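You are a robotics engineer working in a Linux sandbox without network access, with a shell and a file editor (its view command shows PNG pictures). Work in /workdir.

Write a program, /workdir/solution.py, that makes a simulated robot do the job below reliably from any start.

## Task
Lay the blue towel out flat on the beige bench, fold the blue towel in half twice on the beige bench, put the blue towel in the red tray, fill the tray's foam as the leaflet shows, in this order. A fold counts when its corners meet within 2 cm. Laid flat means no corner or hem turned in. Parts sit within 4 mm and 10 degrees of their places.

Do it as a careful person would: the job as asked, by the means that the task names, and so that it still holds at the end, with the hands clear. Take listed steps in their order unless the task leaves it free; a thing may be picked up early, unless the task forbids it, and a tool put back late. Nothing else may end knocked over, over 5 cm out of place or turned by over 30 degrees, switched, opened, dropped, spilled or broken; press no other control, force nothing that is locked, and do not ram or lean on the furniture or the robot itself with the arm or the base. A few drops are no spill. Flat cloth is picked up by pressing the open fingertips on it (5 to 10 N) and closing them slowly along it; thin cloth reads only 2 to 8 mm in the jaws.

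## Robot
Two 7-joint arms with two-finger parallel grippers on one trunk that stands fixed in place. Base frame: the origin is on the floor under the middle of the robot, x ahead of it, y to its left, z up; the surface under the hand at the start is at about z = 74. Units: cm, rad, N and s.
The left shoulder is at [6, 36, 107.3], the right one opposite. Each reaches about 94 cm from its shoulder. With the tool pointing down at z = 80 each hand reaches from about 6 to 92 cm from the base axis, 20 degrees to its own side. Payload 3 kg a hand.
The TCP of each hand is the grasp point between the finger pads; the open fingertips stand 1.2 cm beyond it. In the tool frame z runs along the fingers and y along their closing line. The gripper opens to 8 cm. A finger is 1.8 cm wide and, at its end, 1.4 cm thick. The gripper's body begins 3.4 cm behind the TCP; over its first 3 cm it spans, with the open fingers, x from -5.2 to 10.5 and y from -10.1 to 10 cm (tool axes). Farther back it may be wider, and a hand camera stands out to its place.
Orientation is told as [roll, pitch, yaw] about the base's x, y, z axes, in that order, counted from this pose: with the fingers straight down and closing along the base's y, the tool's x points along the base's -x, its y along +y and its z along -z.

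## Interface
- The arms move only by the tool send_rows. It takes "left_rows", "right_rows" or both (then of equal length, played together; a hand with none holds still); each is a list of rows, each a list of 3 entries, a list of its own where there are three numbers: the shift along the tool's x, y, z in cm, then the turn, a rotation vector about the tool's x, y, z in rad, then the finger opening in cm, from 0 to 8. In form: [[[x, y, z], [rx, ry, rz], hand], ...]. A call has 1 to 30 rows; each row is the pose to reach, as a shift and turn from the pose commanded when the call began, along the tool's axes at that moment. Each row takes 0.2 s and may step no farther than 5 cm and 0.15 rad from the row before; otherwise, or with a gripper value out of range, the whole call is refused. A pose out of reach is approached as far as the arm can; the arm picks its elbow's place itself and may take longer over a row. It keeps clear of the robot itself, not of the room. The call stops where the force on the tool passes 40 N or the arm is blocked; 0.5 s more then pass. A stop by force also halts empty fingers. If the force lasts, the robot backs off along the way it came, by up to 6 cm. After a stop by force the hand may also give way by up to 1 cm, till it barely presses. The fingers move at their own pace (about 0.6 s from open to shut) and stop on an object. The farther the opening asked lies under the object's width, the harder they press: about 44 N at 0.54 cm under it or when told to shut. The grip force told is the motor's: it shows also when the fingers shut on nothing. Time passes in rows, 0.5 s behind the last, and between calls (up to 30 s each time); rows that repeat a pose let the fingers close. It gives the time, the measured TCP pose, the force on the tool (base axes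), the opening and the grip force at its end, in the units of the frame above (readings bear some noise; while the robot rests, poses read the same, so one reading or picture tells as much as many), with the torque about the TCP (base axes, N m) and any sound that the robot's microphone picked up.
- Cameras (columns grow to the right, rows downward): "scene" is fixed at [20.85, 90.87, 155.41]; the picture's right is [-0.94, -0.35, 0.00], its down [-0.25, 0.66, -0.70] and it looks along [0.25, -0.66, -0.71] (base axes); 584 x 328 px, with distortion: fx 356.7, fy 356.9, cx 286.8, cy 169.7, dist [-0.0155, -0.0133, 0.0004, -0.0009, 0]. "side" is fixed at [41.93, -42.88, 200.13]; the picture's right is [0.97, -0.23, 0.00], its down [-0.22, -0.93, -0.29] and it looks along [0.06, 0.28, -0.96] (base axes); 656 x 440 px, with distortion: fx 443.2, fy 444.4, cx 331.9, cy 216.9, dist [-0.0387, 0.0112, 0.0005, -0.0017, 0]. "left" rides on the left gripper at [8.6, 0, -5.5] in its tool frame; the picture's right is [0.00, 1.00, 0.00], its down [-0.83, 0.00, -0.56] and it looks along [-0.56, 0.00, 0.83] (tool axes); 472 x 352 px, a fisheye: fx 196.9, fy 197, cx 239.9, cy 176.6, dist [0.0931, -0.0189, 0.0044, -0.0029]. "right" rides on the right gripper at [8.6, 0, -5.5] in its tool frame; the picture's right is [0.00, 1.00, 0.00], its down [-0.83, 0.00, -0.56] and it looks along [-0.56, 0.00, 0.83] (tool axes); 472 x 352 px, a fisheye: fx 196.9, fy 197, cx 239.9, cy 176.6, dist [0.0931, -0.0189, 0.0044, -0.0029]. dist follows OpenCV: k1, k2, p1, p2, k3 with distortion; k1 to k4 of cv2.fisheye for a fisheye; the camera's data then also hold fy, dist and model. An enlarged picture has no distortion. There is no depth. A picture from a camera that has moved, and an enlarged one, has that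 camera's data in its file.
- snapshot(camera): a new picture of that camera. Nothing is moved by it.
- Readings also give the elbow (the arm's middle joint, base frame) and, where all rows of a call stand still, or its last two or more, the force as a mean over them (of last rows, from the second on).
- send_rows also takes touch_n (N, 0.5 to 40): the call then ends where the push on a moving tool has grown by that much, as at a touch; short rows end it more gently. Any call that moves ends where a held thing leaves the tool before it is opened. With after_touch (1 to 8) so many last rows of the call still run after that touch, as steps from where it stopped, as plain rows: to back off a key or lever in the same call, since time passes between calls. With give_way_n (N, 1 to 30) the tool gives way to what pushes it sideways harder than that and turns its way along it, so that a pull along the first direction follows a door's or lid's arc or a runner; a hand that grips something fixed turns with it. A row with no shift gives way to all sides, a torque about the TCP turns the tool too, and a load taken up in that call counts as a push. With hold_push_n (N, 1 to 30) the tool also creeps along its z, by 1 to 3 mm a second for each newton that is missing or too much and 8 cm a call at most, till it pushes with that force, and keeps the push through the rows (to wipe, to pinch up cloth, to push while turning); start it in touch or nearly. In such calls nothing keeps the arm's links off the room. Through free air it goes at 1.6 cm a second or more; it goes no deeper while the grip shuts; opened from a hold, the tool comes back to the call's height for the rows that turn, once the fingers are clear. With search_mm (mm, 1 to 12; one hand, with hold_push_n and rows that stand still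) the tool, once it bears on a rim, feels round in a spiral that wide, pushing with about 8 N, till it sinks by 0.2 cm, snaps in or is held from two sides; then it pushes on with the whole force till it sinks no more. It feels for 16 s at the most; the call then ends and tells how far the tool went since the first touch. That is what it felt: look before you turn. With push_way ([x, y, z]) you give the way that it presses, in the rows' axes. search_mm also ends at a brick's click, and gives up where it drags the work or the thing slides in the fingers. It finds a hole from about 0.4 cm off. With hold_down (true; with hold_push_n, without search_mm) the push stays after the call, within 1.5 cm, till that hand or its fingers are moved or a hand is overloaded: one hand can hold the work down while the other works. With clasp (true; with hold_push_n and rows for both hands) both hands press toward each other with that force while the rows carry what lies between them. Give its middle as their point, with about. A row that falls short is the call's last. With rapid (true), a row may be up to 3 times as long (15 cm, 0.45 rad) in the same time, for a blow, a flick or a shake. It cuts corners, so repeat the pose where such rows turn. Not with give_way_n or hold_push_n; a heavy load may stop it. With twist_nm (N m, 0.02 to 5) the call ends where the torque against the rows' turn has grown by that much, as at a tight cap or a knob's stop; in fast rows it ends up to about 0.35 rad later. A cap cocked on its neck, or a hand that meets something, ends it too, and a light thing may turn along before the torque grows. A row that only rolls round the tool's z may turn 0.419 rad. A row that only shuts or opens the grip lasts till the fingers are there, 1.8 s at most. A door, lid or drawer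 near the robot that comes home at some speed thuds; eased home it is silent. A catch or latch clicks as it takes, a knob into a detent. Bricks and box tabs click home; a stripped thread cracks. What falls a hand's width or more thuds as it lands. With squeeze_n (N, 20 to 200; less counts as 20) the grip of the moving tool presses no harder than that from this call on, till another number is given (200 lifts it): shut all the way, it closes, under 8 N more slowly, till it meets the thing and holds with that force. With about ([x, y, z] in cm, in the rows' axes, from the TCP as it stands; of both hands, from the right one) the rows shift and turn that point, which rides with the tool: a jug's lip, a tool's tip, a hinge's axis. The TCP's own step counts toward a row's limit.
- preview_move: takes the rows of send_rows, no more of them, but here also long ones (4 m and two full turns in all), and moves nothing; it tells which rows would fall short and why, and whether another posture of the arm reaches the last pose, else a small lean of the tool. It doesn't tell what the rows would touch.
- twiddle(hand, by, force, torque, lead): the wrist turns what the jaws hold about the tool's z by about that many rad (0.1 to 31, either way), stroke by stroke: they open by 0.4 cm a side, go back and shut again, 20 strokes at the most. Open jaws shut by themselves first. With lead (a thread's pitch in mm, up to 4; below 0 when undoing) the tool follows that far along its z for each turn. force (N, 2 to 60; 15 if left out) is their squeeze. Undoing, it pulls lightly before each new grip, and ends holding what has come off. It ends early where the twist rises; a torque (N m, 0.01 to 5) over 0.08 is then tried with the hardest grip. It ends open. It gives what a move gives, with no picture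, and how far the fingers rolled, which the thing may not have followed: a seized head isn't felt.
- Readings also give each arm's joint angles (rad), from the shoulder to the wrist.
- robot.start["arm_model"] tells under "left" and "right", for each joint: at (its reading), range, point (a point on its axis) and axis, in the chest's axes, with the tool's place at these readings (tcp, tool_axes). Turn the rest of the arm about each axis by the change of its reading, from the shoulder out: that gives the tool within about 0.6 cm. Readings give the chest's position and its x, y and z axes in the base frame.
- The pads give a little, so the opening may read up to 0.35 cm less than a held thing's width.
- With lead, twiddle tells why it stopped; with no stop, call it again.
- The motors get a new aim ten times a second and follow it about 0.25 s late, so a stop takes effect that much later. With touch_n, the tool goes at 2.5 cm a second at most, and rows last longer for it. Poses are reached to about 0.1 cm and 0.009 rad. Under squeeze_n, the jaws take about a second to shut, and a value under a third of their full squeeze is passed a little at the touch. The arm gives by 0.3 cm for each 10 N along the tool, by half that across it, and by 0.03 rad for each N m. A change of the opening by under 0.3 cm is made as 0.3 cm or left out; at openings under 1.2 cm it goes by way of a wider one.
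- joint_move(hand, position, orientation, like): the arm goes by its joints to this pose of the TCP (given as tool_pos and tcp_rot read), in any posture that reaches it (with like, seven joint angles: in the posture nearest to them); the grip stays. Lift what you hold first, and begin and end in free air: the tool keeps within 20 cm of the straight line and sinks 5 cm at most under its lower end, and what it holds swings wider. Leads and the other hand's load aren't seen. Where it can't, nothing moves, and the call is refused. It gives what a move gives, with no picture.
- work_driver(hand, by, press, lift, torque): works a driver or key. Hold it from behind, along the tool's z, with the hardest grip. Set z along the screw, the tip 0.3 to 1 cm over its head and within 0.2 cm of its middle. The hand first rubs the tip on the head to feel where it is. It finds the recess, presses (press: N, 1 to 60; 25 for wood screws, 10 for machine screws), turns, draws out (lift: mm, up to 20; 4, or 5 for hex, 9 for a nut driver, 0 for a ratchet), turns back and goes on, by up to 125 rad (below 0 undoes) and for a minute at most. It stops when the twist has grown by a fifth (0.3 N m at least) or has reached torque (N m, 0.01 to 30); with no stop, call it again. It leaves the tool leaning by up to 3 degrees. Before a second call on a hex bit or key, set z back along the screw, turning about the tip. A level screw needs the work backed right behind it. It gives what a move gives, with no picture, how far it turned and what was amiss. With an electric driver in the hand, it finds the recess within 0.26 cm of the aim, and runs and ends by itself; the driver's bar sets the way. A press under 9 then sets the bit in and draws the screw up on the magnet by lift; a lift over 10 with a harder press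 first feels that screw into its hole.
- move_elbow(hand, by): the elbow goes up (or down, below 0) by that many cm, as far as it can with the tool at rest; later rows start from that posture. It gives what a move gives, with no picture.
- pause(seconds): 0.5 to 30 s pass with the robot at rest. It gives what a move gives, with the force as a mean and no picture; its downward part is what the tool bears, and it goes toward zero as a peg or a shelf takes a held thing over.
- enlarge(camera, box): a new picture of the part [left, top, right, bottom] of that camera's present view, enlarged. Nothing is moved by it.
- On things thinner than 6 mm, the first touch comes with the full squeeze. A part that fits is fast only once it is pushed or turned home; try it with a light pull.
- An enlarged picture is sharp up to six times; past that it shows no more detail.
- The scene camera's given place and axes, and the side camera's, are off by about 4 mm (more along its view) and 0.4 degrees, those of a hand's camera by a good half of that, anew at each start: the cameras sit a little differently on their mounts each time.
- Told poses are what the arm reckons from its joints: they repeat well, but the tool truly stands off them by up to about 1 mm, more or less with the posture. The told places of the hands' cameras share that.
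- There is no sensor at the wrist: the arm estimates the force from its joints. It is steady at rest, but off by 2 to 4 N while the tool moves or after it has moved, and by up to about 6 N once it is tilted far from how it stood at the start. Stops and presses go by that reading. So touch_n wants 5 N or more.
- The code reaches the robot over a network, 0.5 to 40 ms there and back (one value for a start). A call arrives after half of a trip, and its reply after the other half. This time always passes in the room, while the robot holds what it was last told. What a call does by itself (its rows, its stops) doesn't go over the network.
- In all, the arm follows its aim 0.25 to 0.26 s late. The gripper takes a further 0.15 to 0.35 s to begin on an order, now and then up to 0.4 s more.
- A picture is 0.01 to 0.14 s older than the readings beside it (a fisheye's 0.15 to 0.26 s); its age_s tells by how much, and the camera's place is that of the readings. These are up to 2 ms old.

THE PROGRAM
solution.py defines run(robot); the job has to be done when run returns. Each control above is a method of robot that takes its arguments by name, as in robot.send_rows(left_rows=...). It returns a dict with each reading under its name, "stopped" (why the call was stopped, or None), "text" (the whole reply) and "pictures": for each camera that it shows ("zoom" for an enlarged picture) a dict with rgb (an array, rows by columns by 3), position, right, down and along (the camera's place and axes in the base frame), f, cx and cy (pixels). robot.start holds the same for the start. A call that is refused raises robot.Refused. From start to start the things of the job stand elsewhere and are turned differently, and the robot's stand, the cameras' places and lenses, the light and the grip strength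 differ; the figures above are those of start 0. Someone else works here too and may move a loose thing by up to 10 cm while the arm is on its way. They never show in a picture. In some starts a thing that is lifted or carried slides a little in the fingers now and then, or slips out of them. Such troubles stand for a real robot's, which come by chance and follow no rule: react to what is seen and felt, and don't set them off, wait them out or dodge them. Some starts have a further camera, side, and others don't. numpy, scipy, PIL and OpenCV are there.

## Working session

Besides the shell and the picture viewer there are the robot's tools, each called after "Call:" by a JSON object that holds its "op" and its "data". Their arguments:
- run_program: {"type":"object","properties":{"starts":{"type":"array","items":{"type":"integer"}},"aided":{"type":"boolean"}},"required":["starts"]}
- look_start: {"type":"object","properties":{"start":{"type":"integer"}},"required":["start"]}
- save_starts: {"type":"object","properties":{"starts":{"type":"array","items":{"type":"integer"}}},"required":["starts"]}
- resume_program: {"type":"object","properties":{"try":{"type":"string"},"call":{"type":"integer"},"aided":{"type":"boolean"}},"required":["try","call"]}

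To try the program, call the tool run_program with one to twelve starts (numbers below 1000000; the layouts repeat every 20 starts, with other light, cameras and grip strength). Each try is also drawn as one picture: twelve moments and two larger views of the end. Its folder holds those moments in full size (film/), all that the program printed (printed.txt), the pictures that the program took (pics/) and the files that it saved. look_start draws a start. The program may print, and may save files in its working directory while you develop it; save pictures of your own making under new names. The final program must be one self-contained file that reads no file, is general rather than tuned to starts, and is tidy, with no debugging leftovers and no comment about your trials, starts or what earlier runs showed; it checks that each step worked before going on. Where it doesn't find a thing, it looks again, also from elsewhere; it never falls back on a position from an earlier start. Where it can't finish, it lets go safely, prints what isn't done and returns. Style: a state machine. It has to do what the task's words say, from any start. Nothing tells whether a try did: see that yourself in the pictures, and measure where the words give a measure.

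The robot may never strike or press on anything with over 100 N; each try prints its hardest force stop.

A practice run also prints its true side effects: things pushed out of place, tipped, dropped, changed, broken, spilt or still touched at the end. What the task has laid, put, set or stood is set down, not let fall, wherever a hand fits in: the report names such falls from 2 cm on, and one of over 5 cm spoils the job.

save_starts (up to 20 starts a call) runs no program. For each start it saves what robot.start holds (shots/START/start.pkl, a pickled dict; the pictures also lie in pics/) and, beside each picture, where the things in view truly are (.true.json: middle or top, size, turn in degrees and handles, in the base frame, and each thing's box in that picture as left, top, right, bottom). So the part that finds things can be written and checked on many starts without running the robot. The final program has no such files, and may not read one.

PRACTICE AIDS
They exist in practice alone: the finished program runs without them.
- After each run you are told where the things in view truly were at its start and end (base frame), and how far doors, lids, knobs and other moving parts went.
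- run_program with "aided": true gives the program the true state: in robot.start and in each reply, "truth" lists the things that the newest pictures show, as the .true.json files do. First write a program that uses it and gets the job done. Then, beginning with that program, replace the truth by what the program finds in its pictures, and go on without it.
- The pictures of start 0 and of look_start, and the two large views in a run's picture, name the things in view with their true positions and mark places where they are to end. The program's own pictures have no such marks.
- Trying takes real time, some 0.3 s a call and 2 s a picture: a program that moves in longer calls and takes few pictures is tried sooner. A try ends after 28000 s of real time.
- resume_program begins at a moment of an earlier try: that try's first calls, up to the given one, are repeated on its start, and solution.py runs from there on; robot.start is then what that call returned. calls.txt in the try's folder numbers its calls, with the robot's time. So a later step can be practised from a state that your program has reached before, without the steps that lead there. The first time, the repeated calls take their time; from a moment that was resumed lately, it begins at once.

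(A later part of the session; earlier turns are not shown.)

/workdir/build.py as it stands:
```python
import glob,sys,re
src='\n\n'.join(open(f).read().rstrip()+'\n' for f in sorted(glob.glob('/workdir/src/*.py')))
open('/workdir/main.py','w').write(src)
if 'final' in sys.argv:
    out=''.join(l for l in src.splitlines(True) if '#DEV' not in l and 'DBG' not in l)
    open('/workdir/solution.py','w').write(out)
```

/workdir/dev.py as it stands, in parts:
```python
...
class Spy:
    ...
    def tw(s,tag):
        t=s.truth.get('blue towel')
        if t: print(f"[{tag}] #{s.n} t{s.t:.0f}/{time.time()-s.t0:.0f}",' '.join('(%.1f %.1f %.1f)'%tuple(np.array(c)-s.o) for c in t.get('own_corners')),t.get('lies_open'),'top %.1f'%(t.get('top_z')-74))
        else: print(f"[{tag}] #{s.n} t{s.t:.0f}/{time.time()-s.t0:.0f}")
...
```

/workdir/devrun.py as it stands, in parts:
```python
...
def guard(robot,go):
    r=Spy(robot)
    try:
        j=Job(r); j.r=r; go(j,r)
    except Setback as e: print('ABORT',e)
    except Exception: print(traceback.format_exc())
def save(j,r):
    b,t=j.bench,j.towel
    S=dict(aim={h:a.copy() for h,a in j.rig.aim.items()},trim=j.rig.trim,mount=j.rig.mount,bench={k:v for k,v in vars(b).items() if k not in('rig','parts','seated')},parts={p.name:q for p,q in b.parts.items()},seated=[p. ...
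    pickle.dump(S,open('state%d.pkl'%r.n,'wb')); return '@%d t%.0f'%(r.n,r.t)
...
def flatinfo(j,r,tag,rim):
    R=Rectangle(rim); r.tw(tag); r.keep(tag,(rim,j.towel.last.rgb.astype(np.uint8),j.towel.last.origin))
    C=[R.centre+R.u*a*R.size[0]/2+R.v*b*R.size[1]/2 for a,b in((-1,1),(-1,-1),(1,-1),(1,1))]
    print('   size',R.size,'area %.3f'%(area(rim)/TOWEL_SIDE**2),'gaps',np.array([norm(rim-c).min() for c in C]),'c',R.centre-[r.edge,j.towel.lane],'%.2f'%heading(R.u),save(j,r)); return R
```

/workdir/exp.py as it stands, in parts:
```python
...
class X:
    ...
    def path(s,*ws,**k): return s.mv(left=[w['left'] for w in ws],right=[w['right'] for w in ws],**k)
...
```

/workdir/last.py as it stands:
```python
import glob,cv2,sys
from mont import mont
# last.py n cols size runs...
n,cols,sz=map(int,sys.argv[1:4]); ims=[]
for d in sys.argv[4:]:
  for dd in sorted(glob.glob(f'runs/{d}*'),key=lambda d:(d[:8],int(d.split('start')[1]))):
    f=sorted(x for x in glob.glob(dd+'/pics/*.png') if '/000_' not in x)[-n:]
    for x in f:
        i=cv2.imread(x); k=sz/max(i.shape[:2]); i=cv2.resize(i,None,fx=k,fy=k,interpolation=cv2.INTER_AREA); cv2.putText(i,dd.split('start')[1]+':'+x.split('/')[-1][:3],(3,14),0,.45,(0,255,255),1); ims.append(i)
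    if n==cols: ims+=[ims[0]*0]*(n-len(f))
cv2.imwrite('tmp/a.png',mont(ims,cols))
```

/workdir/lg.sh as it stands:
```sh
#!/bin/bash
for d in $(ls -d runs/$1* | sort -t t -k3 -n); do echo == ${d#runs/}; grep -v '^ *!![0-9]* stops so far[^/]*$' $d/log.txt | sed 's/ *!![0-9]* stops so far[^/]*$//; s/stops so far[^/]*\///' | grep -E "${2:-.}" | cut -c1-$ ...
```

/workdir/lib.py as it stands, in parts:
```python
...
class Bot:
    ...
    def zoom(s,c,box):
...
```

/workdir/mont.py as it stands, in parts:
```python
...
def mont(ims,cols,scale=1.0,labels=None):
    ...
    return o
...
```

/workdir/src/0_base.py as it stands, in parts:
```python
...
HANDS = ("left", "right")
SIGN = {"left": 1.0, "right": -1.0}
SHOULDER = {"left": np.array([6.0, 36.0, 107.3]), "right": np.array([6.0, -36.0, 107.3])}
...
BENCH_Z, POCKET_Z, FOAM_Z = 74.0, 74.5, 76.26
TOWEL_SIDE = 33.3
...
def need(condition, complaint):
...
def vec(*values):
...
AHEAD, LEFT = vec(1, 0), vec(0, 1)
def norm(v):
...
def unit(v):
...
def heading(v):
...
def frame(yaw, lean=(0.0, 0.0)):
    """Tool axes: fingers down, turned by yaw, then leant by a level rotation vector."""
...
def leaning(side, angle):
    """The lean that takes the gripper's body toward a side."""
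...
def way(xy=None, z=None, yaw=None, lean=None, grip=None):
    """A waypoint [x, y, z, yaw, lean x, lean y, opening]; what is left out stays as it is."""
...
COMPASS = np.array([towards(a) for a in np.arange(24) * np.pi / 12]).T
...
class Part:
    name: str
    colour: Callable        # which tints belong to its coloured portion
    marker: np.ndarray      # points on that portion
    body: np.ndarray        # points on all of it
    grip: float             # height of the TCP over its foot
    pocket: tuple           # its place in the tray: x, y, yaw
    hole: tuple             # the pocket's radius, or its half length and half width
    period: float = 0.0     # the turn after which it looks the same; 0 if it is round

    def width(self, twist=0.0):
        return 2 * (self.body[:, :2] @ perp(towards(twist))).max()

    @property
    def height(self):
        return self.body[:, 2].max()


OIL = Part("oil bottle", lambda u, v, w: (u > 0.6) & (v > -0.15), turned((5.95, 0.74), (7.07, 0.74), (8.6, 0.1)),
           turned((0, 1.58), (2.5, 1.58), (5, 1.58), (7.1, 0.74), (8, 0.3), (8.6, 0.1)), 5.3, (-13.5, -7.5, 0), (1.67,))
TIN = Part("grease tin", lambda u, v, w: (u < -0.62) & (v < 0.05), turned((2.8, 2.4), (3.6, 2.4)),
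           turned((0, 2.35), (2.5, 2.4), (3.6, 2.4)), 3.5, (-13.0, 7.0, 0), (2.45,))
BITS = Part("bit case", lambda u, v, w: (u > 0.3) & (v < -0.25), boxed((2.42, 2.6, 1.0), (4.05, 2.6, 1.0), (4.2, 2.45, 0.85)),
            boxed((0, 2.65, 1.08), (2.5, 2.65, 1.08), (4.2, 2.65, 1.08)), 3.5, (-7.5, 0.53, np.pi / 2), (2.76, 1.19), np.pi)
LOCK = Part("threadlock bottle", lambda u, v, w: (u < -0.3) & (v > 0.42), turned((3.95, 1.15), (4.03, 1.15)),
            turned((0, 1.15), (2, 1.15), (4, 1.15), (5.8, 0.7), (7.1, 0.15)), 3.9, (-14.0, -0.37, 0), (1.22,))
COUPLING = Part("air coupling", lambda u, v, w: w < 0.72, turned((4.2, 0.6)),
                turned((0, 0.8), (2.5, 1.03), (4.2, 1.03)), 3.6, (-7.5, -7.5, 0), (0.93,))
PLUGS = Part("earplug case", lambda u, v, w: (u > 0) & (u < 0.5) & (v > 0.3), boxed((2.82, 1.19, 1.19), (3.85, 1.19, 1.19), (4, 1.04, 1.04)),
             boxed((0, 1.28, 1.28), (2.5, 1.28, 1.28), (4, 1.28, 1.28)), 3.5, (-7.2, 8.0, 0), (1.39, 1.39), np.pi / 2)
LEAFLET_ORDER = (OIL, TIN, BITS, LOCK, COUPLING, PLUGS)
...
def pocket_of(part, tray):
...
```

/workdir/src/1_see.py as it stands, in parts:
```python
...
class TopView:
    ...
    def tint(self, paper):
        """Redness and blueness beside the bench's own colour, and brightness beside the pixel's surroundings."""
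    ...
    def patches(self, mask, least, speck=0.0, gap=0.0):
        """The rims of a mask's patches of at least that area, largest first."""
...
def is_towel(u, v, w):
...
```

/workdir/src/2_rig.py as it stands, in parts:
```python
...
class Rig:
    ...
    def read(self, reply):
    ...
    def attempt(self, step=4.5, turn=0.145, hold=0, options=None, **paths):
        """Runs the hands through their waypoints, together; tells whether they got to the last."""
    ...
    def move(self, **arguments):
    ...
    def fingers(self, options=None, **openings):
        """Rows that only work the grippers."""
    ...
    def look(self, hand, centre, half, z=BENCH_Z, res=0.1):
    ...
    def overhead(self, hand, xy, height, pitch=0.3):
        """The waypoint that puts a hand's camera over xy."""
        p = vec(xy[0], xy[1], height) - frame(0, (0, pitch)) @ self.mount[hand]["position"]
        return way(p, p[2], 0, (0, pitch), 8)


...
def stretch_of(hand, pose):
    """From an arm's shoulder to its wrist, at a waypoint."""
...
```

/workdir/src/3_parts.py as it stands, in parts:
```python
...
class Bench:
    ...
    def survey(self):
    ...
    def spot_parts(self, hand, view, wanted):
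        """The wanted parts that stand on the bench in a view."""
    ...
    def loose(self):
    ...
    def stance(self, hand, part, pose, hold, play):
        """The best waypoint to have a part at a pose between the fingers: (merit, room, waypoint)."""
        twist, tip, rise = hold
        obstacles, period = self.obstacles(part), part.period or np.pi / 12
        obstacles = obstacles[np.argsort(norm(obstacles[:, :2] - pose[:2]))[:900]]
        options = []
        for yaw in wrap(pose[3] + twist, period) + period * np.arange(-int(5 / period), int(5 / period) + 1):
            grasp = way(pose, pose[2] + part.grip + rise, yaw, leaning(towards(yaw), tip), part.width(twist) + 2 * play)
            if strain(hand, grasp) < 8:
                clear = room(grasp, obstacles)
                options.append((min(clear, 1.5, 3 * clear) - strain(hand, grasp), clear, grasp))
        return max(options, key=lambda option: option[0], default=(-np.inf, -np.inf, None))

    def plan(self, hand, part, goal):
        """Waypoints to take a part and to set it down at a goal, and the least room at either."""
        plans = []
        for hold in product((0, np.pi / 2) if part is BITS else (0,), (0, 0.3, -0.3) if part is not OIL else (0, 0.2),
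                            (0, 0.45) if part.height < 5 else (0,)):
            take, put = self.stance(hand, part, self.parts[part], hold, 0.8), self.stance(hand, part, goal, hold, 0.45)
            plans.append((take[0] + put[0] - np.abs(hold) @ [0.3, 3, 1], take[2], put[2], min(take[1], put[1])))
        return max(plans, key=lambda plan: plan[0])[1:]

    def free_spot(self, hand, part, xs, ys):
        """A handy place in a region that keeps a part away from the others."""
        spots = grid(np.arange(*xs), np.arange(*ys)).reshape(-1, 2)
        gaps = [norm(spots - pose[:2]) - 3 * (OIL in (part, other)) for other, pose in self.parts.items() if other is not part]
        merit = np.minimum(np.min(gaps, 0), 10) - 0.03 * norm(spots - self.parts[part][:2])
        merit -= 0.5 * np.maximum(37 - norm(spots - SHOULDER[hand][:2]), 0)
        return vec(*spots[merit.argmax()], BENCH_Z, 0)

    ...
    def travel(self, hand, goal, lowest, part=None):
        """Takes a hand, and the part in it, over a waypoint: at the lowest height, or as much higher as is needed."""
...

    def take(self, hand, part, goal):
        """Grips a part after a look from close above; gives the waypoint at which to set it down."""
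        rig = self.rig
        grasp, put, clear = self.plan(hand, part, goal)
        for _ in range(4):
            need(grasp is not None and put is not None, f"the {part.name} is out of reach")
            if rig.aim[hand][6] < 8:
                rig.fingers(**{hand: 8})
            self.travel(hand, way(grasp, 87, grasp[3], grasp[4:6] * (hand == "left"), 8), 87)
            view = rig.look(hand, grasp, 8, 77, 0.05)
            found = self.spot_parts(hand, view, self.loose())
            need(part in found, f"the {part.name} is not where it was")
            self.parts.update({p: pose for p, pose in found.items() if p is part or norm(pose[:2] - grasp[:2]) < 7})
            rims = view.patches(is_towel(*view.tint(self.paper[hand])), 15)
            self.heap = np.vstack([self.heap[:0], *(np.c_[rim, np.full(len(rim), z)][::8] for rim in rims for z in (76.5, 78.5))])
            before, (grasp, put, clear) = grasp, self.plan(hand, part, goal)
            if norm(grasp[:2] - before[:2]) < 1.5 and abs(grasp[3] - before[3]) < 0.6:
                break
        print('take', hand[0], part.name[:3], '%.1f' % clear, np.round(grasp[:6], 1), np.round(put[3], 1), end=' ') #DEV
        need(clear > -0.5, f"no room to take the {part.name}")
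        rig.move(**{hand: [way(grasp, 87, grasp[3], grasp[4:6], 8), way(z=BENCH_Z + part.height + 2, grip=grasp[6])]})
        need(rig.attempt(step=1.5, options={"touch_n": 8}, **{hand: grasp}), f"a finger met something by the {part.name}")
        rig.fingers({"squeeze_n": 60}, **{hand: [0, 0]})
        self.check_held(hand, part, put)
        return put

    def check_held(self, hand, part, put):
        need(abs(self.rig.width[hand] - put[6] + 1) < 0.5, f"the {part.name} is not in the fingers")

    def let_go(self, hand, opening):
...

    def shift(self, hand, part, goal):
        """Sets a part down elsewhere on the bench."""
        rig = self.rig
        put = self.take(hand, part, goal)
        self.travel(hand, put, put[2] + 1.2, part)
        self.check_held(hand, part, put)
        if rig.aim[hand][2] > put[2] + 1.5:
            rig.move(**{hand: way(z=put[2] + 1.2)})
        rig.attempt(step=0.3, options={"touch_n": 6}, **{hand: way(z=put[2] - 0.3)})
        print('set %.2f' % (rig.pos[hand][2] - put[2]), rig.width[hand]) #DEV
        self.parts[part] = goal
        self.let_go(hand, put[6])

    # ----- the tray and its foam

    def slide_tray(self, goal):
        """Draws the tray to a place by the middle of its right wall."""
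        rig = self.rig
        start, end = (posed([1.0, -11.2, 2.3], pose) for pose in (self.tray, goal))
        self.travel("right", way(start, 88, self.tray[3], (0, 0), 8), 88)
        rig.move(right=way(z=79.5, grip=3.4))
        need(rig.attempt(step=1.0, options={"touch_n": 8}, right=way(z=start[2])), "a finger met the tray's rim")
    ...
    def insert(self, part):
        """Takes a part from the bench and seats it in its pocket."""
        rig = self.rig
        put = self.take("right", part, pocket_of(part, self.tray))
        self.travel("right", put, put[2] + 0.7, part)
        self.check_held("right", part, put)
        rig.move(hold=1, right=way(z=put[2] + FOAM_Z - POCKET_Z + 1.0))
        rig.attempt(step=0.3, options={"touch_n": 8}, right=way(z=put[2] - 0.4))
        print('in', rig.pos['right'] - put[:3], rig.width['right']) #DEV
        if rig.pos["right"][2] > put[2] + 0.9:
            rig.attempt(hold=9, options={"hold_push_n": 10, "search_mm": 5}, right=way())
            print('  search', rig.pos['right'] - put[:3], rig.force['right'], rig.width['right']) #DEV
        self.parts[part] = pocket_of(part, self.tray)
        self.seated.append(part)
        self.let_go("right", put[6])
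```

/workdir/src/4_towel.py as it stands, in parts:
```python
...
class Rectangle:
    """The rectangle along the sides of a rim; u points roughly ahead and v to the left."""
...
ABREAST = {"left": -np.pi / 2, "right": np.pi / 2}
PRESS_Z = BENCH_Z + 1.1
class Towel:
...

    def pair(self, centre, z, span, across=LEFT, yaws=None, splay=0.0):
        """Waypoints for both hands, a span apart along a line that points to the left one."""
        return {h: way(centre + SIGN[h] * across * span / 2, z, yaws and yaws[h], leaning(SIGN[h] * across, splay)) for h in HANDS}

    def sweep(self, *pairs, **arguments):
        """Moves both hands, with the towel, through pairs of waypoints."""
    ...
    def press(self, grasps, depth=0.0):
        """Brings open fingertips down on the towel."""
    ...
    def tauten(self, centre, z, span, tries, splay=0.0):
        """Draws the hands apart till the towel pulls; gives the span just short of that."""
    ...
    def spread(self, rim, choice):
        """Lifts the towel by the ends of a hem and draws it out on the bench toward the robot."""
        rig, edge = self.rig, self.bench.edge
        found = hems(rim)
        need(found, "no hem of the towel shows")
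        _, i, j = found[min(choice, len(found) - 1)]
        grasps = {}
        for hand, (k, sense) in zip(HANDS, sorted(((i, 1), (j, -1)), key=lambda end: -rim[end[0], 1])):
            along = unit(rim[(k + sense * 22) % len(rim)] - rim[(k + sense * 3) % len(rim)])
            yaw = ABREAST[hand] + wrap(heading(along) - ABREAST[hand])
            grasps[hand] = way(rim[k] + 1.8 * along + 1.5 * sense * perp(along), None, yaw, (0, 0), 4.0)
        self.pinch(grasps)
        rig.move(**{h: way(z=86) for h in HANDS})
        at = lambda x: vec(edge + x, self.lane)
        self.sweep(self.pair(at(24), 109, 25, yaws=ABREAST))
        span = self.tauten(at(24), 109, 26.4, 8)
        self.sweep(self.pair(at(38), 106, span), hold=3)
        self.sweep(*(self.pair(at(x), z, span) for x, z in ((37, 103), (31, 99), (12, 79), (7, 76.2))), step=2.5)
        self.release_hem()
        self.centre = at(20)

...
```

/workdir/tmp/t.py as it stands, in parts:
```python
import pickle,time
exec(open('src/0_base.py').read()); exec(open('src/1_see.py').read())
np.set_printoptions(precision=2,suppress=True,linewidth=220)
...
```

Call:
{"op": "run_program", "data": {"starts": [141,144,143,151,158,159], "aided": true}}

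```text
start 141: the program ran to its end; ended at 112 s after 69 calls; force stops 0; side effects: none; picture: runs/039_start141/film.png
truly, at the start (base frame, cm): blue towel middle [62.0, 3.3, 75.8], its own corners [[64.2, 6.7, 74.1], [72.8, 3.4, 75.8], [69.5, -7.6, 74.1], [48.6, 8.6, 74.1]], 34% lying open; beige bench top [59.8, 3.0, 74.0], turned -90.0 degrees; red tray top [63.0, -29.0, 74.4], turned -90.0 degrees; grease tin middle [46.9, 33.7, 75.8], turned 107.0 degrees; oil bottle middle [42.2, 18.0, 78.3], turned 103.0 degrees; threadlock bottle middle [58.0, 27.6, 77.5], turned 133.0 degrees; bit case middle [41.3, 51.6, 76.1], turned -82.0 degrees; earplug case middle [40.9, 25.0, 76.0], turned -16.0 degrees; air coupling middle [65.9, 10.8, 76.1], turned -74.0 degrees; red tray middle [56.5, -29.0, 75.5], turned -90.0 degrees; leaflet middle [76.6, 40.8, 88.3], turned -91.0 degrees
truly, at the end (base frame, cm): blue towel middle [48.9, 45.0, 75.2], its own corners [[64.7, 47.2, 74.1], [47.3, 37.8, 74.3], [40.0, 30.3, 74.1], [39.5, 43.8, 74.1]], 34% lying open; beige bench top [59.8, 3.0, 74.0], turned -90.0 degrees; red tray top [63.1, -33.4, 74.4], turned -91.0 degrees; grease tin middle [49.5, 36.6, 75.8], turned 41.0 degrees; oil bottle middle [58.2, 41.2, 78.3], turned 135.0 degrees; threadlock bottle middle [58.0, 27.6, 77.5], turned 133.0 degrees; bit case middle [41.3, 51.6, 76.1], turned -82.0 degrees; earplug case middle [51.2, 52.2, 76.2], turned 91.0 degrees; air coupling middle [61.2, 54.3, 76.1], turned -45.0 degrees; leaflet middle [76.6, 40.8, 88.3], turned -91.0 degrees

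start 144: the program ran to its end; ended at 79 s after 52 calls; force stops 0; side effects: none; picture: runs/039_start144/film.png
truly, at the start (base frame, cm): blue towel middle [71.4, 5.6, 76.0], its own corners [[73.8, 6.3, 74.1], [79.7, -1.6, 75.3], [75.1, -6.2, 75.9], [62.4, 13.8, 77.1]], 29% lying open; beige bench top [69.7, 3.0, 74.0], turned -90.0 degrees; red tray top [73.0, -29.0, 74.4], turned -90.0 degrees; grease tin middle [65.1, 15.6, 75.8], turned -90.0 degrees; oil bottle middle [50.9, 31.8, 78.3], turned -137.0 degrees; threadlock bottle middle [57.0, 46.1, 77.5], turned 121.0 degrees; bit case middle [68.8, 24.3, 76.1], turned -10.0 degrees; earplug case middle [69.6, 30.0, 76.0], turned -17.0 degrees; air coupling middle [62.7, 37.2, 76.1], turned 115.0 degrees; leaflet middle [86.0, 40.6, 88.3], turned -89.0 degrees; red tray middle [66.5, -29.0, 75.5], turned -90.0 degrees
truly, at the end (base frame, cm): blue towel middle [71.4, 5.6, 75.9], its own corners [[73.8, 6.3, 74.1], [79.7, -1.6, 75.3], [75.1, -6.2, 75.9], [64.0, 15.5, 74.1]], 30% lying open; beige bench top [69.7, 3.0, 74.0], turned -90.0 degrees; red tray top [72.9, -33.0, 74.4], turned -90.0 degrees; grease tin middle [67.8, 50.2, 75.8], turned -173.0 degrees; oil bottle middle [50.9, 31.8, 78.3], turned -137.0 degrees; threadlock bottle middle [57.0, 46.1, 77.5], turned 121.0 degrees; bit case middle [72.2, 40.9, 76.1], turned 0.0 degrees; earplug case middle [69.6, 30.0, 76.0], turned -17.0 degrees; air coupling middle [62.7, 37.2, 76.1], turned 115.0 degrees; leaflet middle [86.0, 40.6, 88.3], turned -89.0 degrees

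start 143: the program ran to its end; ended at 24 s after 20 calls; force stops 0; side effects: shift oil is still touched; picture: runs/039_start143/film.png
truly, at the start (base frame, cm): blue towel middle [66.9, 10.0, 76.1], its own corners [[69.7, 12.5, 74.2], [77.3, 6.2, 75.2], [70.2, -2.3, 74.7], [57.8, 18.9, 74.1]], 28% lying open; beige bench top [69.8, 8.0, 74.0], turned -90.0 degrees; red tray top [73.0, -24.0, 74.4], turned -90.0 degrees; grease tin middle [59.9, 51.3, 75.8], turned -85.0 degrees; oil bottle middle [62.5, 29.2, 78.3], turned -119.0 degrees; threadlock bottle middle [59.5, 35.4, 77.5], turned -109.0 degrees; bit case middle [72.3, 26.9, 76.1], turned 150.0 degrees; earplug case middle [46.9, 34.3, 76.0], turned 5.0 degrees; air coupling middle [72.4, 51.7, 76.1], turned 49.0 degrees; red tray middle [66.5, -24.0, 75.5], turned -90.0 degrees; leaflet middle [84.9, 43.8, 88.3], turned -90.0 degrees
truly, at the end (base frame, cm): blue towel middle [66.9, 10.0, 76.1], its own corners [[69.7, 12.5, 74.2], [77.3, 6.2, 75.2], [70.2, -2.3, 74.7], [57.8, 18.9, 74.1]], 28% lying open; beige bench top [69.8, 8.0, 74.0], turned -90.0 degrees; red tray top [73.0, -24.0, 74.4], turned -90.0 degrees; grease tin middle [59.9, 51.3, 75.8], turned -85.0 degrees; oil bottle middle [50.2, 57.4, 78.4], turned -80.0 degrees; threadlock bottle middle [59.5, 35.4, 77.5], turned -109.0 degrees; bit case middle [72.3, 26.9, 76.1], turned 150.0 degrees; earplug case middle [46.9, 34.3, 76.0], turned 5.0 degrees; air coupling middle [72.4, 51.7, 76.1], turned 49.0 degrees; red tray middle [66.5, -24.0, 75.5], turned -90.0 degrees; leaflet middle [84.9, 43.8, 88.3], turned -90.0 degrees

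start 151: the program ran to its end; ended at 109 s after 64 calls; force stops 0; side effects: none; picture: runs/039_start151/film.png
truly, at the start (base frame, cm): blue towel middle [54.0, -8.9, 76.1], its own corners [[58.1, -9.2, 74.1], [62.0, -15.4, 75.5], [52.7, -20.8, 74.1], [46.8, 2.0, 74.1]], 31% lying open; beige bench top [54.7, -7.0, 74.0], turned -90.0 degrees; red tray top [58.0, -39.0, 74.4], turned -90.0 degrees; grease tin middle [57.8, 27.8, 75.8], turned -38.0 degrees; oil bottle middle [34.1, 21.8, 78.3], turned 126.0 degrees; threadlock bottle middle [33.4, 8.6, 77.5], turned -24.0 degrees; bit case middle [34.2, 37.1, 76.1], turned -61.0 degrees; earplug case middle [43.2, 28.3, 76.0], turned -23.0 degrees; air coupling middle [44.8, 21.2, 76.1], turned 3.0 degrees; leaflet middle [71.4, 31.5, 88.3], turned -90.0 degrees; red tray middle [51.5, -39.0, 75.5], turned -90.0 degrees
truly, at the end (base frame, cm): blue towel middle [49.4, -11.6, 74.2], its own corners [[64.9, 5.9, 74.8], [66.9, -27.1, 74.1], [35.2, -28.9, 74.1], [35.7, 2.4, 74.1]], 93% lying open; beige bench top [54.7, -7.0, 74.0], turned -90.0 degrees; red tray top [58.0, -43.7, 74.4], turned -90.0 degrees; grease tin middle [57.8, 27.8, 75.8], turned -38.0 degrees; oil bottle middle [34.1, 21.8, 78.3], turned 126.0 degrees; threadlock bottle middle [49.9, 35.7, 77.5], turned -13.0 degrees; bit case middle [34.2, 37.1, 76.1], turned -61.0 degrees; earplug case middle [43.2, 28.3, 76.0], turned -23.0 degrees; air coupling middle [44.8, 21.2, 76.1], turned 3.0 degrees; leaflet middle [71.4, 31.5, 88.3], turned -90.0 degrees

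start 158: the program ran to its end; ended at 55 s after 39 calls; force stops 0; side effects: none; picture: runs/039_start158/film.png
truly, at the start (base frame, cm): blue towel middle [56.2, 10.2, 75.9], its own corners [[58.0, 13.7, 74.1], [65.6, 10.5, 74.1], [64.9, 1.8, 75.0], [44.5, 12.8, 74.1]], 31% lying open; beige bench top [49.8, 13.0, 74.0], turned -90.0 degrees; red tray top [53.0, -19.0, 74.4], turned -90.0 degrees; grease tin middle [40.0, 40.3, 75.8], turned -160.0 degrees; oil bottle middle [32.1, 32.5, 78.3], turned -145.0 degrees; threadlock bottle middle [41.5, 29.6, 77.5], turned -128.0 degrees; bit case middle [37.6, 50.3, 76.1], turned 25.0 degrees; earplug case middle [47.3, 24.5, 76.0], turned 139.0 degrees; air coupling middle [55.1, 56.3, 76.1], turned -89.0 degrees; leaflet middle [66.9, 47.7, 88.3], turned -91.0 degrees; red tray middle [46.5, -19.0, 75.5], turned -90.0 degrees
truly, at the end (base frame, cm): blue towel middle [56.2, 10.2, 75.9], its own corners [[58.0, 13.7, 74.1], [65.6, 10.5, 74.1], [64.9, 1.8, 75.0], [44.5, 12.8, 74.1]], 31% lying open; beige bench top [49.8, 13.0, 74.0], turned -90.0 degrees; red tray top [53.0, -19.0, 74.4], turned -90.0 degrees; grease tin middle [40.0, 40.3, 75.8], turned -160.0 degrees; oil bottle middle [32.1, 63.2, 78.3], turned -98.0 degrees; threadlock bottle middle [50.3, 40.0, 77.5], turned -115.0 degrees; bit case middle [37.6, 50.3, 76.1], turned 25.0 degrees; earplug case middle [42.1, 28.3, 76.0], turned 148.0 degrees; air coupling middle [55.1, 56.3, 76.1], turned -89.0 degrees; leaflet middle [66.9, 47.7, 88.3], turned -91.0 degrees; red tray middle [46.5, -19.0, 75.5], turned -90.0 degrees

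start 159: the program ran to its end; ended at 78 s after 55 calls; force stops 0; side effects: none; picture: runs/039_start159/film.png
truly, at the start (base frame, cm): blue towel middle [68.7, 7.5, 76.0], its own corners [[73.6, 9.3, 74.1], [78.0, 3.8, 76.2], [71.7, -4.6, 74.1], [58.0, 16.5, 74.2]], 30% lying open; beige bench top [64.7, 3.0, 74.0], turned -90.0 degrees; red tray top [68.0, -29.0, 74.4], turned -90.0 degrees; grease tin middle [66.3, 45.3, 75.8], turned -50.0 degrees; oil bottle middle [53.7, 51.0, 78.3], turned -173.0 degrees; threadlock bottle middle [58.4, 24.5, 77.5], turned 61.0 degrees; bit case middle [66.8, 30.2, 76.1], turned -81.0 degrees; earplug case middle [57.6, 39.5, 76.0], turned 71.0 degrees; air coupling middle [56.4, 19.5, 76.1], turned -114.0 degrees; red tray middle [61.5, -29.0, 75.5], turned -90.0 degrees; leaflet middle [80.8, 37.8, 88.3], turned -91.0 degrees
truly, at the end (base frame, cm): blue towel middle [68.7, 7.5, 76.0], its own corners [[73.6, 9.3, 74.1], [78.0, 3.8, 76.2], [71.7, -4.6, 74.1], [58.0, 16.5, 74.2]], 30% lying open; beige bench top [64.7, 3.0, 74.0], turned -90.0 degrees; red tray top [68.1, -33.4, 74.4], turned -90.0 degrees; grease tin middle [66.3, 45.3, 75.8], turned -50.0 degrees; oil bottle middle [53.7, 51.0, 78.3], turned -173.0 degrees; threadlock bottle middle [53.4, 30.1, 77.5], turned 41.0 degrees; bit case middle [66.8, 30.2, 76.1], turned -81.0 degrees; earplug case middle [57.6, 39.5, 76.0], turned 71.0 degrees; air coupling middle [44.4, 35.0, 76.1], turned 175.0 degrees; leaflet middle [80.8, 37.8, 88.3], turned -91.0 degrees
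```

```bash
cd /workdir; ./lg.sh 039; python last.py 2 6 320 039
```

```text
== 039_start141
take l oil 2.5 [42.2 17.8 79.3 -0.6  0.   0. ] 0.0 set -0.01 3.08
take l air -0.1 [65.8 10.6 77.6 -0.5  0.   0. ] 0.0 set 0.14 2.11
take l ear 1.2 [38.2 28.6 77.5 -1.6  0.  -0. ] -1.6 set 0.25 2.54
lane 15.346302098674528 [32.92 37.18]
ABORT the towel is not in sight
== 039_start143
take l oil 1.6 [62.6 29.2 79.3 -0.1  0.   0. ] 0.5 ABORT the oil bottle is not in the fingers
== 039_start144
take l bit 0.8 [69.1 24.5 78.  -0.2  0.   0. ] 0.0 set 0.03 2.16
take l gre 0.3 [65.3 15.3 78.  -1.4  0.   0. ] -2.9 set -0.07 4.77
lane 15.538700459209807 [34.05 36.97]
  !!52 right hand: row 10 (row 10: the arm is stretched; short by 0.4 cm and 0.017 rad)
ABORT a move was cut short
== 039_start151
take l thr 2.0 [33.3  8.6 77.9 -0.2  0.   0. ] 0.0 set 0.00 2.18
lane 14.47239658174368 [33.23 39.79]
[heap] #41 t63/127 (27.1 18.3 0.1) (31.0 12.1 1.5) (21.8 6.7 0.1) (15.8 29.5 0.1) 0.31 top 5.7
@41 t63
  press [(75.38, 8), (75.4, 7)] lifted [0.24, 0.24]
  span 30.0
[flat] #64 t109/330 (34.0 33.4 0.8) (36.0 0.4 0.1) (4.2 -1.4 0.1) (4.8 29.9 0.1) 0.93 top 1.8
   size [31.3 33. ] area 0.927 gaps [1.59 0.21 0.24 0.07] c [19.45  1.31] 0.06 @64 t109
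== 039_start158
take l oil 3.4 [31.9 32.5 79.3 -0.   0.   0.2] 0.8 set 0.02 3.06
take l thr 3.1 [41.3 29.6 77.9 -0.2  0.   0. ] 0.0 set 0.07 2.19
take l ear 1.2 [47.1 24.6 77.5 -0.8  0.   0. ] 1.6 ABORT the earplug case is not in the fingers
== 039_start159
take l thr 1.6 [58.3 24.4 77.9  0.4 -0.   0. ] 0.0 set 0.00 2.2
take l air 1.7 [56.4 19.6 77.6  1.2 -0.   0. ] 0.0 set 0.01 2.05
lane 14.990206434717203 [32.32 34.19]
  !!55 right hand: row 12 (row 12: the arm is stretched; short by 0.7 cm and 0.035 rad)
ABORT a move was cut short
```

View /workdir/tmp/a.png

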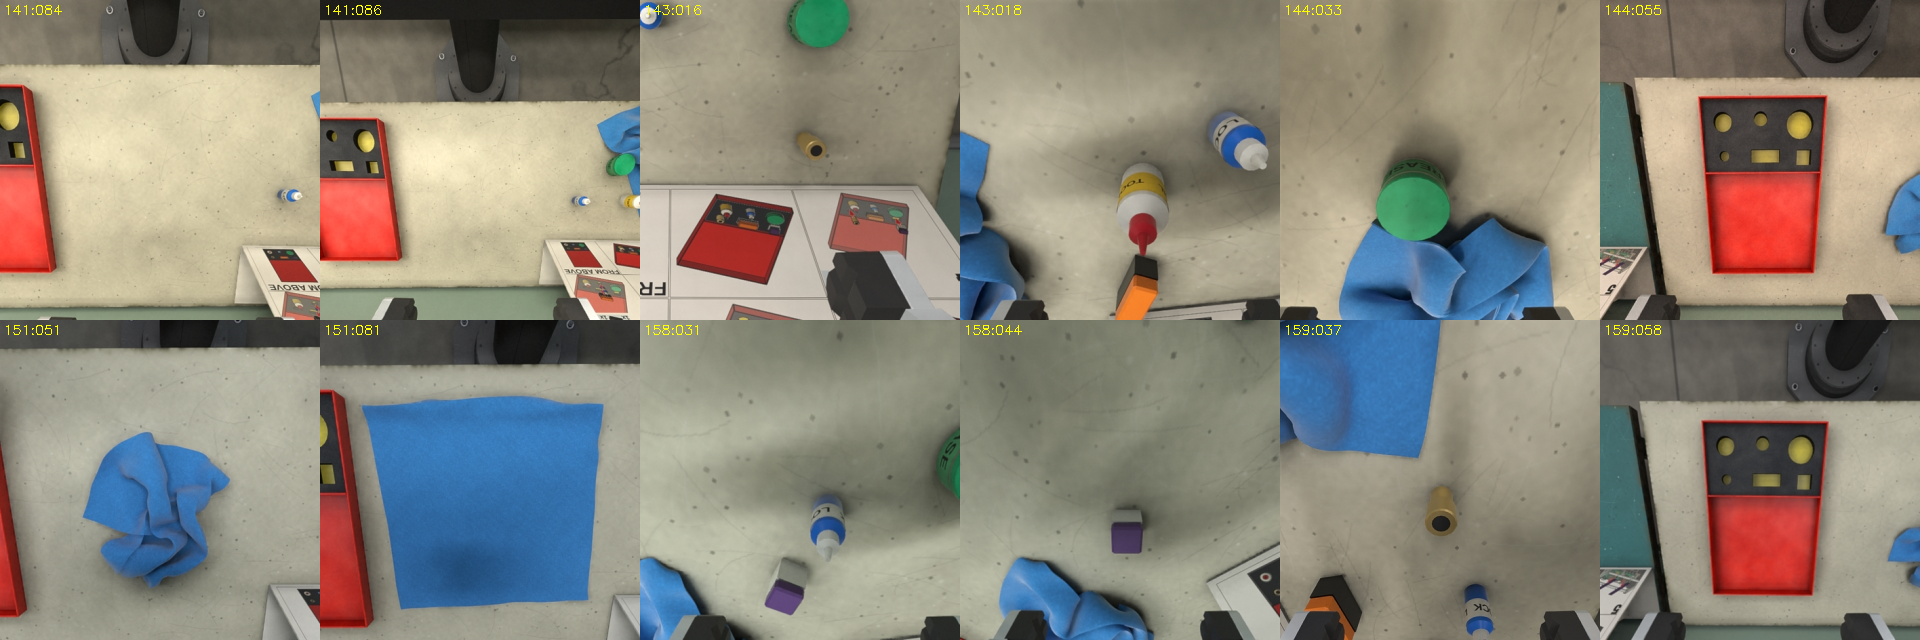

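```bash
cd /workdir; for n in 143 158; do tail -4 runs/039_start$n/calls.log | cut -c1-260; done; sed -n '26,33p' runs/039_start141/calls.log | cut -c1-150; python - <<'E'
import glob,cv2
from mont import mont
L=[sorted(glob.glob('runs/039_start141/pics/*zoom.png'))[7]]+sorted(glob.glob('runs/039_start143/film/*'))[-2:]+sorted(glob.glob('runs/039_start158/film/*'))[-1:]
print(L); cv2.imwrite('tmp/a.png',mont(L,4,.75))
E
```

```text
17 send_rows  t15.6 |l2 [62.55,29.29,84.61] [-0.0,0.0,-0.1] w4.8 F[0.3,2.5,0.0] q[0.1,0.4,0.0,2.2,-0.0,0.6,0.0]
18 send_rows touch_n=8 t18.2 |l4 [62.55,29.26,79.33] [-0.0,0.0,-0.1] w4.8 F[-0.4,-0.3,-2.3] q[0.1,0.5,0.0,2.1,-0.0,0.5,0.0]
19 send_rows squeeze_n=60 t19.7 |l2 [62.54,29.27,79.34] [-0.0,0.0,-0.1] w3.1 F[-0.6,-0.4,-2.1] q[0.1,0.5,0.0,2.1,-0.0,0.5,0.0]
20 send_rows  t23.9 |l18 [49.96,58.74,81.38] [-0.04,-0.0,0.52] w1.88 F[2.3,-12.5,16.4] q[-0.3,0.3,-0.1,2.4,0.2,0.4,-0.1]
36 enlarge camera=left box=[123,17,353,237]
37 send_rows  t52.3 |l3 [47.14,24.65,80.08] [-0.0,-0.0,-0.8] w4.2 F[-0.4,0.6,1.9] q[0.1,0.3,0.1,2.6,-0.1,0.3,-0.4]
38 send_rows touch_n=8 t53.8 |l2 [47.1,24.65,77.54] [-0.0,-0.0,-0.8] w4.2 F[-0.1,-1.1,1.6] q[0.1,0.3,0.1,2.6,-0.2,0.2,-0.4]
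39 send_rows squeeze_n=60 t55.4 |l2 [47.1,24.65,77.56] [-0.0,-0.0,-0.8] w0.0 F[0.0,-1.2,1.6] q[0.1,0.3,0.1,2.6,-0.2,0.2,-0.4]
26 enlarge camera=left box=[151,41,356,229]
27 send_rows  t35.4 |l9 [65.96,10.76,87.21] [-0.01,-0.0,-0.49] w7.99 F[-0.4,0.1,-1.9] q[0.2,0.6,0.2,1.8,-0.2,0.8,0.0]
28 enlarge camera=left box=[121,26,341,234]
29 send_rows  t37.4 |l3 [65.8,10.68,80.39] [-0.01,-0.0,-0.52] w3.7 F[0.4,-0.2,-4.3] q[0.2,0.7,0.2,1.8,-0.2,0.7,0.0]
30 send_rows touch_n=8 t39.0 |l2 [65.86,10.61,77.76] [-0.01,-0.0,-0.52] w3.67 F[-0.7,0.6,-0.3] q[0.2,0.7,0.2,1.8,-0.2,0.6,0.0]
31 send_rows squeeze_n=60 t44.7 |l2 [65.87,10.61,77.74] [-0.01,-0.0,-0.52] w2.11 F[-0.7,0.7,-1.1] q[0.2,0.8,0.2,1.8,-0.2,0.6,0.0]
32 send_rows  t51.4 |l30 [61.24,54.07,78.71] [-0.0,-0.0,0.0] w2.11 F[-0.3,-1.4,-2.5] q[-0.3,0.6,0.0,2.1,0.0,0.5,-0.3]
33 send_rows touch_n=6 t53.0 |l5 [61.27,54.03,77.74] [-0.0,-0.0,0.0] w2.11 F[-0.8,0.6,0.3] q[-0.3,0.6,0.0,2.1,0.0,0.5,-0.3] !! stopped in row 5 (left 
['runs/039_start141/pics/031_zoom.png', 'runs/039_start143/film/10_24s.png', 'runs/039_start143/film/11_24s.png', 'runs/039_start158/film/11_55s.png']
```

View /workdir/tmp/a.png

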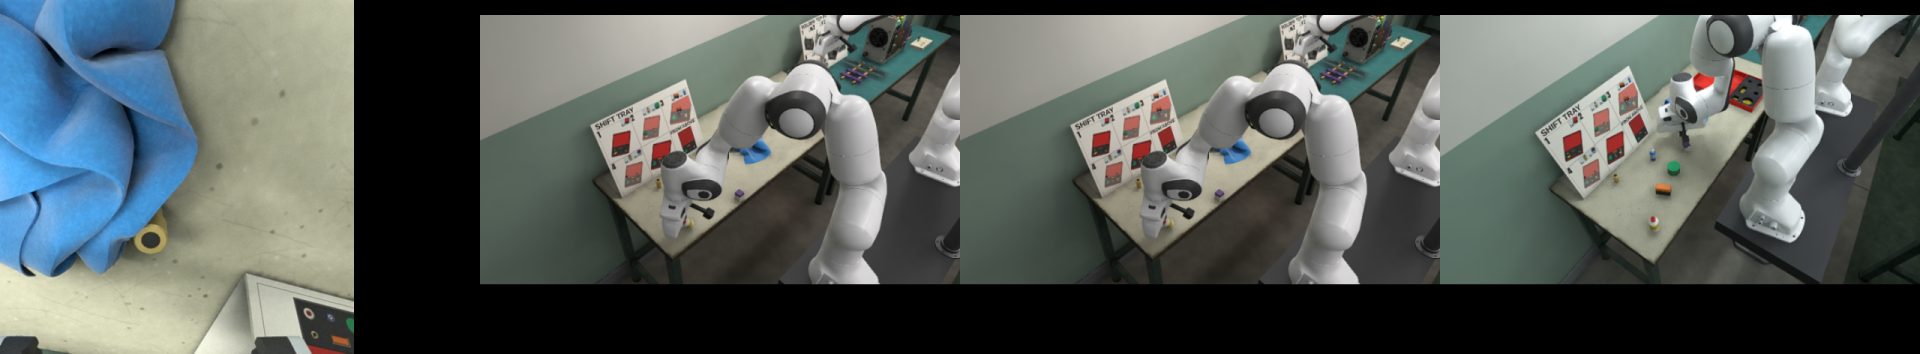

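```bash
cd /workdir; python - <<'E'
s=open('src/0_base.py').read()
s=s.replace("    grip: float             # height of the TCP over its foot","    waist: float            # the height up to which its sides are straight")
s=s.replace("(8.6, 0.1)), 5.3,","(8.6, 0.1)), 5.0,").replace("(3.6, 2.4)), 3.5,","(3.6, 2.4)), 3.6,").replace("(4.2, 2.65, 1.08)), 3.5,","(4.2, 2.65, 1.08)), 4.1,").replace("(7.1, 0.15)), 3.9,","(7.1, 0.15)), 4.0,").replace("(4.2, 1.03)), 3.6,","(4.2, 1.03)), 4.1,").replace("(4, 1.28, 1.28)), 3.5,","(4, 1.28, 1.28)), 3.9,")
open('src/0_base.py','w').write(s)
s=open('src/2_rig.py').read()
s=s.replace('''        """The waypoint that puts a hand's camera over xy."""
        p = vec(xy[0], xy[1], height) - frame(0, (0, pitch)) @ self.mount[hand]["position"]
        return way(p, p[2], 0, (0, pitch), 8)
''','''        """The waypoint that puts a hand's camera over xy, or as near to that as it reaches."""
        p = vec(xy[0], xy[1], height) - frame(0, (0, pitch)) @ self.mount[hand]["position"]
        pose = way(p, p[2], 0, (0, pitch), 8)
        while norm(stretch_of(hand, pose)) > 70:
            pose[:2] += unit(SHOULDER[hand][:2] - pose[:2])
            pose[5] = max(pose[5] - 0.03, 0)
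        return pose
''')
open('src/2_rig.py','w').write(s)
s=open('src/3_parts.py').read()
s=s.replace("twist, tip, rise = hold","twist, tip, level = hold").replace("pose[2] + part.grip + rise","pose[2] + level")
a=s.index('    def plan('); b=s.index('    def free_spot(')
s=s[:a]+'''    def plan(self, hand, part, goal, shallow=False):
        """Waypoints to take a part and to set it down at a goal, and the least room at either."""
        plans, highest = [], part.waist + 0.35
        for twist, tip in product((0, np.pi / 2) if part is BITS else (0,), (0, 0.35, 0.7) if part is OIL else (0, 0.3, -0.3)):
            lowest = max(2.4 if goal[2] == BENCH_Z else 3.35 + 0.6 * abs(tip), part.waist - 0.9, part.height - 3.3 / np.cos(tip))
            for level in [highest] if shallow else np.linspace(lowest, highest, 1 + int((highest - lowest) / 0.3 + 0.5)):
                take = self.stance(hand, part, self.parts[part], (twist, tip, level), 0.5 if shallow else 0.8)
                put = self.stance(hand, part, goal, (twist, tip, level), 0.45)
                merit = take[0] + put[0] - 0.3 * twist - 2 * abs(tip) - (4 if part is OIL else 1.5) * level
                plans.append((merit, take[2], put[2], min(take[1], put[1])))
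        _, grasp, put, clear = max(plans, key=lambda plan: plan[0])
        need(grasp is not None and put is not None, f"the {part.name} is out of reach")
        return grasp, put, clear

'''+s[b:]
a=s.index('    def take('); b=s.index('    def check_held(')
s=s[:a]+'''    def inspect(self, hand, part, goal):
        """Looks at a part and what is round it from close above, with the hand turned to take it."""
        rig = self.rig
        grasp = self.plan(hand, part, goal)[0]
        for _ in range(4):
            if rig.aim[hand][6] < 8:
                rig.fingers(**{hand: 8})
            self.travel(hand, way(grasp, 87, grasp[3], (0, 0), 8), 87)
            view = rig.look(hand, grasp, 8, 77, 0.05)
            found = self.spot_parts(hand, view, self.loose())
            need(part in found, f"the {part.name} is not where it was")
            self.parts.update({p: pose for p, pose in found.items() if p is part or norm(pose[:2] - grasp[:2]) < 7})
            rims = view.patches(is_towel(*view.tint(self.paper[hand])), 15)
            self.heap = np.vstack([self.heap[:0], *(np.c_[rim, np.full(len(rim), z)][::8] for rim in rims for z in (76.5, 78.5))])
            before, grasp = grasp, self.plan(hand, part, goal)[0]
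            if norm(grasp[:2] - before[:2]) < 1.5 and abs(grasp[3] - before[3]) < 0.6:
                return

    def take(self, hand, part, goal, shallow=False):
        """Grips a part; gives the waypoint at which to set it down."""
        rig = self.rig
        grasp, put, clear = self.plan(hand, part, goal, shallow)
        print('take', hand[0], part.name[:3], '%.1f' % clear, np.round(grasp[:6], 1), np.round(put[3], 1), end=' ') #DEV
        need(clear > -0.5 or shallow, f"no room to take the {part.name}")
        rig.move(**{hand: [way(grasp, 87, grasp[3], grasp[4:6], 8), way(z=BENCH_Z + part.height + 2, grip=grasp[6])]})
        need(rig.attempt(step=1.5, options={"touch_n": 8}, **{hand: grasp}) or rig.pos[hand][2] < grasp[2] + 0.25,
             f"a finger met something by the {part.name}")
        rig.fingers({"squeeze_n": 40}, **{hand: [0, 0]})
        self.check_held(hand, part, put)
        return put

'''+s[b:]
a=s.index('    def shift('); b=s.index('    # ----- the tray and its foam')
s=s[:a]+'''    def set_down(self, hand, part, put, goal):
        rig = self.rig
        self.check_held(hand, part, put)
        if rig.aim[hand][2] > put[2] + 1.9:
            rig.move(**{hand: way(z=put[2] + 1.7)})
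        rig.attempt(step=0.4, options={"touch_n": 6}, **{hand: way(z=put[2] - 0.3)})
        print('set %.2f' % (rig.pos[hand][2] - put[2]), rig.width[hand]) #DEV
        self.parts[part] = goal
        self.let_go(hand, put[6])

    def shift(self, hand, part, goal):
        """Stands a part elsewhere on the bench; one that leans on the towel is first eased away by its very top."""
        self.inspect(hand, part, goal)
        pose = self.parts[part]
        if norm(self.heap[:, :2] - pose[:2]).min(initial=np.inf) < part.width() / 2 + 1:
            obstacles = self.obstacles(part)[:, :2]
            aside = vec(*max(pose[:2] + 4 * COMPASS.T, key=lambda xy: norm(obstacles - xy).min()), *pose[2:])
            put = self.take(hand, part, aside, shallow=True)
            put[3:6] = self.rig.aim[hand][3:6]
            self.rig.move(step=1.0, **{hand: [way(z=put[2] + 0.5), way(put)]})
            self.set_down(hand, part, put, aside)
            self.inspect(hand, part, goal)
        put = self.take(hand, part, goal)
        self.travel(hand, put, put[2] + 1.5, part)
        self.set_down(hand, part, put, goal)

'''+s[b:]
s=s.replace('''        put = self.take("right", part, pocket_of(part, self.tray))
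''','''        self.inspect("right", part, pocket_of(part, self.tray))
        put = self.take("right", part, pocket_of(part, self.tray))
''').replace('put[2] + 0.7, part','put[2] + 1.0, part').replace('''"search_mm": 5}''','''"search_mm": 5, "push_way": (-rig.axes["right"][2]).tolist()}''')
open('src/3_parts.py','w').write(s)

s=open('src/4_towel.py').read()
s=s.replace('''    def pair(self, centre, z, span, across=LEFT, yaws=None, splay=0.0):
        """Waypoints for both hands, a span apart along a line that points to the left one."""
        return {h: way(centre + SIGN[h] * across * span / 2, z, yaws and yaws[h], leaning(SIGN[h] * across, splay)) for h in HANDS}
''','''    def pair(self, centre, z, span, splay=0.0, back=0.0):
        """Waypoints for both hands abreast, leaning apart and back toward the robot."""
        return {h: way(centre + SIGN[h] * LEFT * span / 2, z, ABREAST[h], (-SIGN[h] * splay, -back)) for h in HANDS}
''')
a=s.index('        self.sweep(self.pair(at(24), 109, 25')
s=s[:a]+'''        self.sweep(self.pair(at(24), 109, 25))
        span = self.tauten(at(24), 109, 26.4, 8)
        self.sweep(self.pair(at(40.5), 106, span, back=0.55), hold=3)
        self.sweep(*(self.pair(at(x), z, span, back=back) for x, z, back in
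                     ((39.5, 103, 0.55), (33, 99, 0.35), (14, 79, 0), (9, 76.2, 0))), step=2.5)
        self.release_hem()
        self.centre = at(21)

    def release_hem(self):
        rig = self.rig
        rig.attempt(step=0.3, **{h: way(z=PRESS_Z + 0.2) for h in HANDS})
        rig.attempt(hold=2, **{h: [way(rig.aim[h][:2] - AHEAD * 2.2 * k, grip=4.4 * k) for k in np.linspace(0.2, 1, 5)] for h in HANDS})

    def straighten(self, rim):
        """Draws the near corners to their places under a fingertip each, which takes the slack out."""
        box, grasps, goals = Rectangle(rim), {}, {}
        for hand in HANDS:
            inward = -SIGN[hand] * box.v * 1.3
            tip = rim[np.argmax(rim @ (SIGN[hand] * box.v - box.u))]
            grasps[hand] = way(tip + inward, None, ABREAST[hand] + heading(box.u), leaning(box.u, 0.04), 0.5)
            goals[hand] = way(vec(self.bench.edge + 2.5, self.lane + SIGN[hand] * (TOWEL_SIDE / 2 - 0.1)) + inward)
        self.press(grasps, -0.05)
        self.rig.attempt(step=0.8, hold=1, **goals)
        print(' drawn', [self.rig.force[h] for h in HANDS]) #DEV
'''
open('src/4_towel.py','w').write(s)
E
python build.py; cat >> devrun.py <<'E'
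def retry(j,f,n=3):
    for k in range(n):
        try: return f()
        except Setback as e:
            print('SETBACK',e)
            if k==n-1: raise
            for h in HANDS: j.rig.fingers(**{h:min(8,max(j.rig.aim[h][6],j.rig.width[h]+1))}); j.rig.attempt(**{h:way(z=max(88,j.rig.aim[h][2]))})
E
cat > solution.py <<'E'
import sys
sys.path.insert(0,'/workdir')
from devrun import *
def run(robot): guard(robot,go)
def go(j,r):
    j.survey(); retry(j,j.clear); retry(j,j.make_room); t=j.towel; print('lane %.1f'%(t.lane-r.ty),j.bench.leaflet[:2]-r.o[:2])
    rim=t.view(); r.tw('heap'); print(save(j,r)); t.spread(rim,0); rim=t.view(); flatinfo(j,r,'laid',rim); t.straighten(rim); flatinfo(j,r,'flat',t.view())
E
```

```text
(no output)
```

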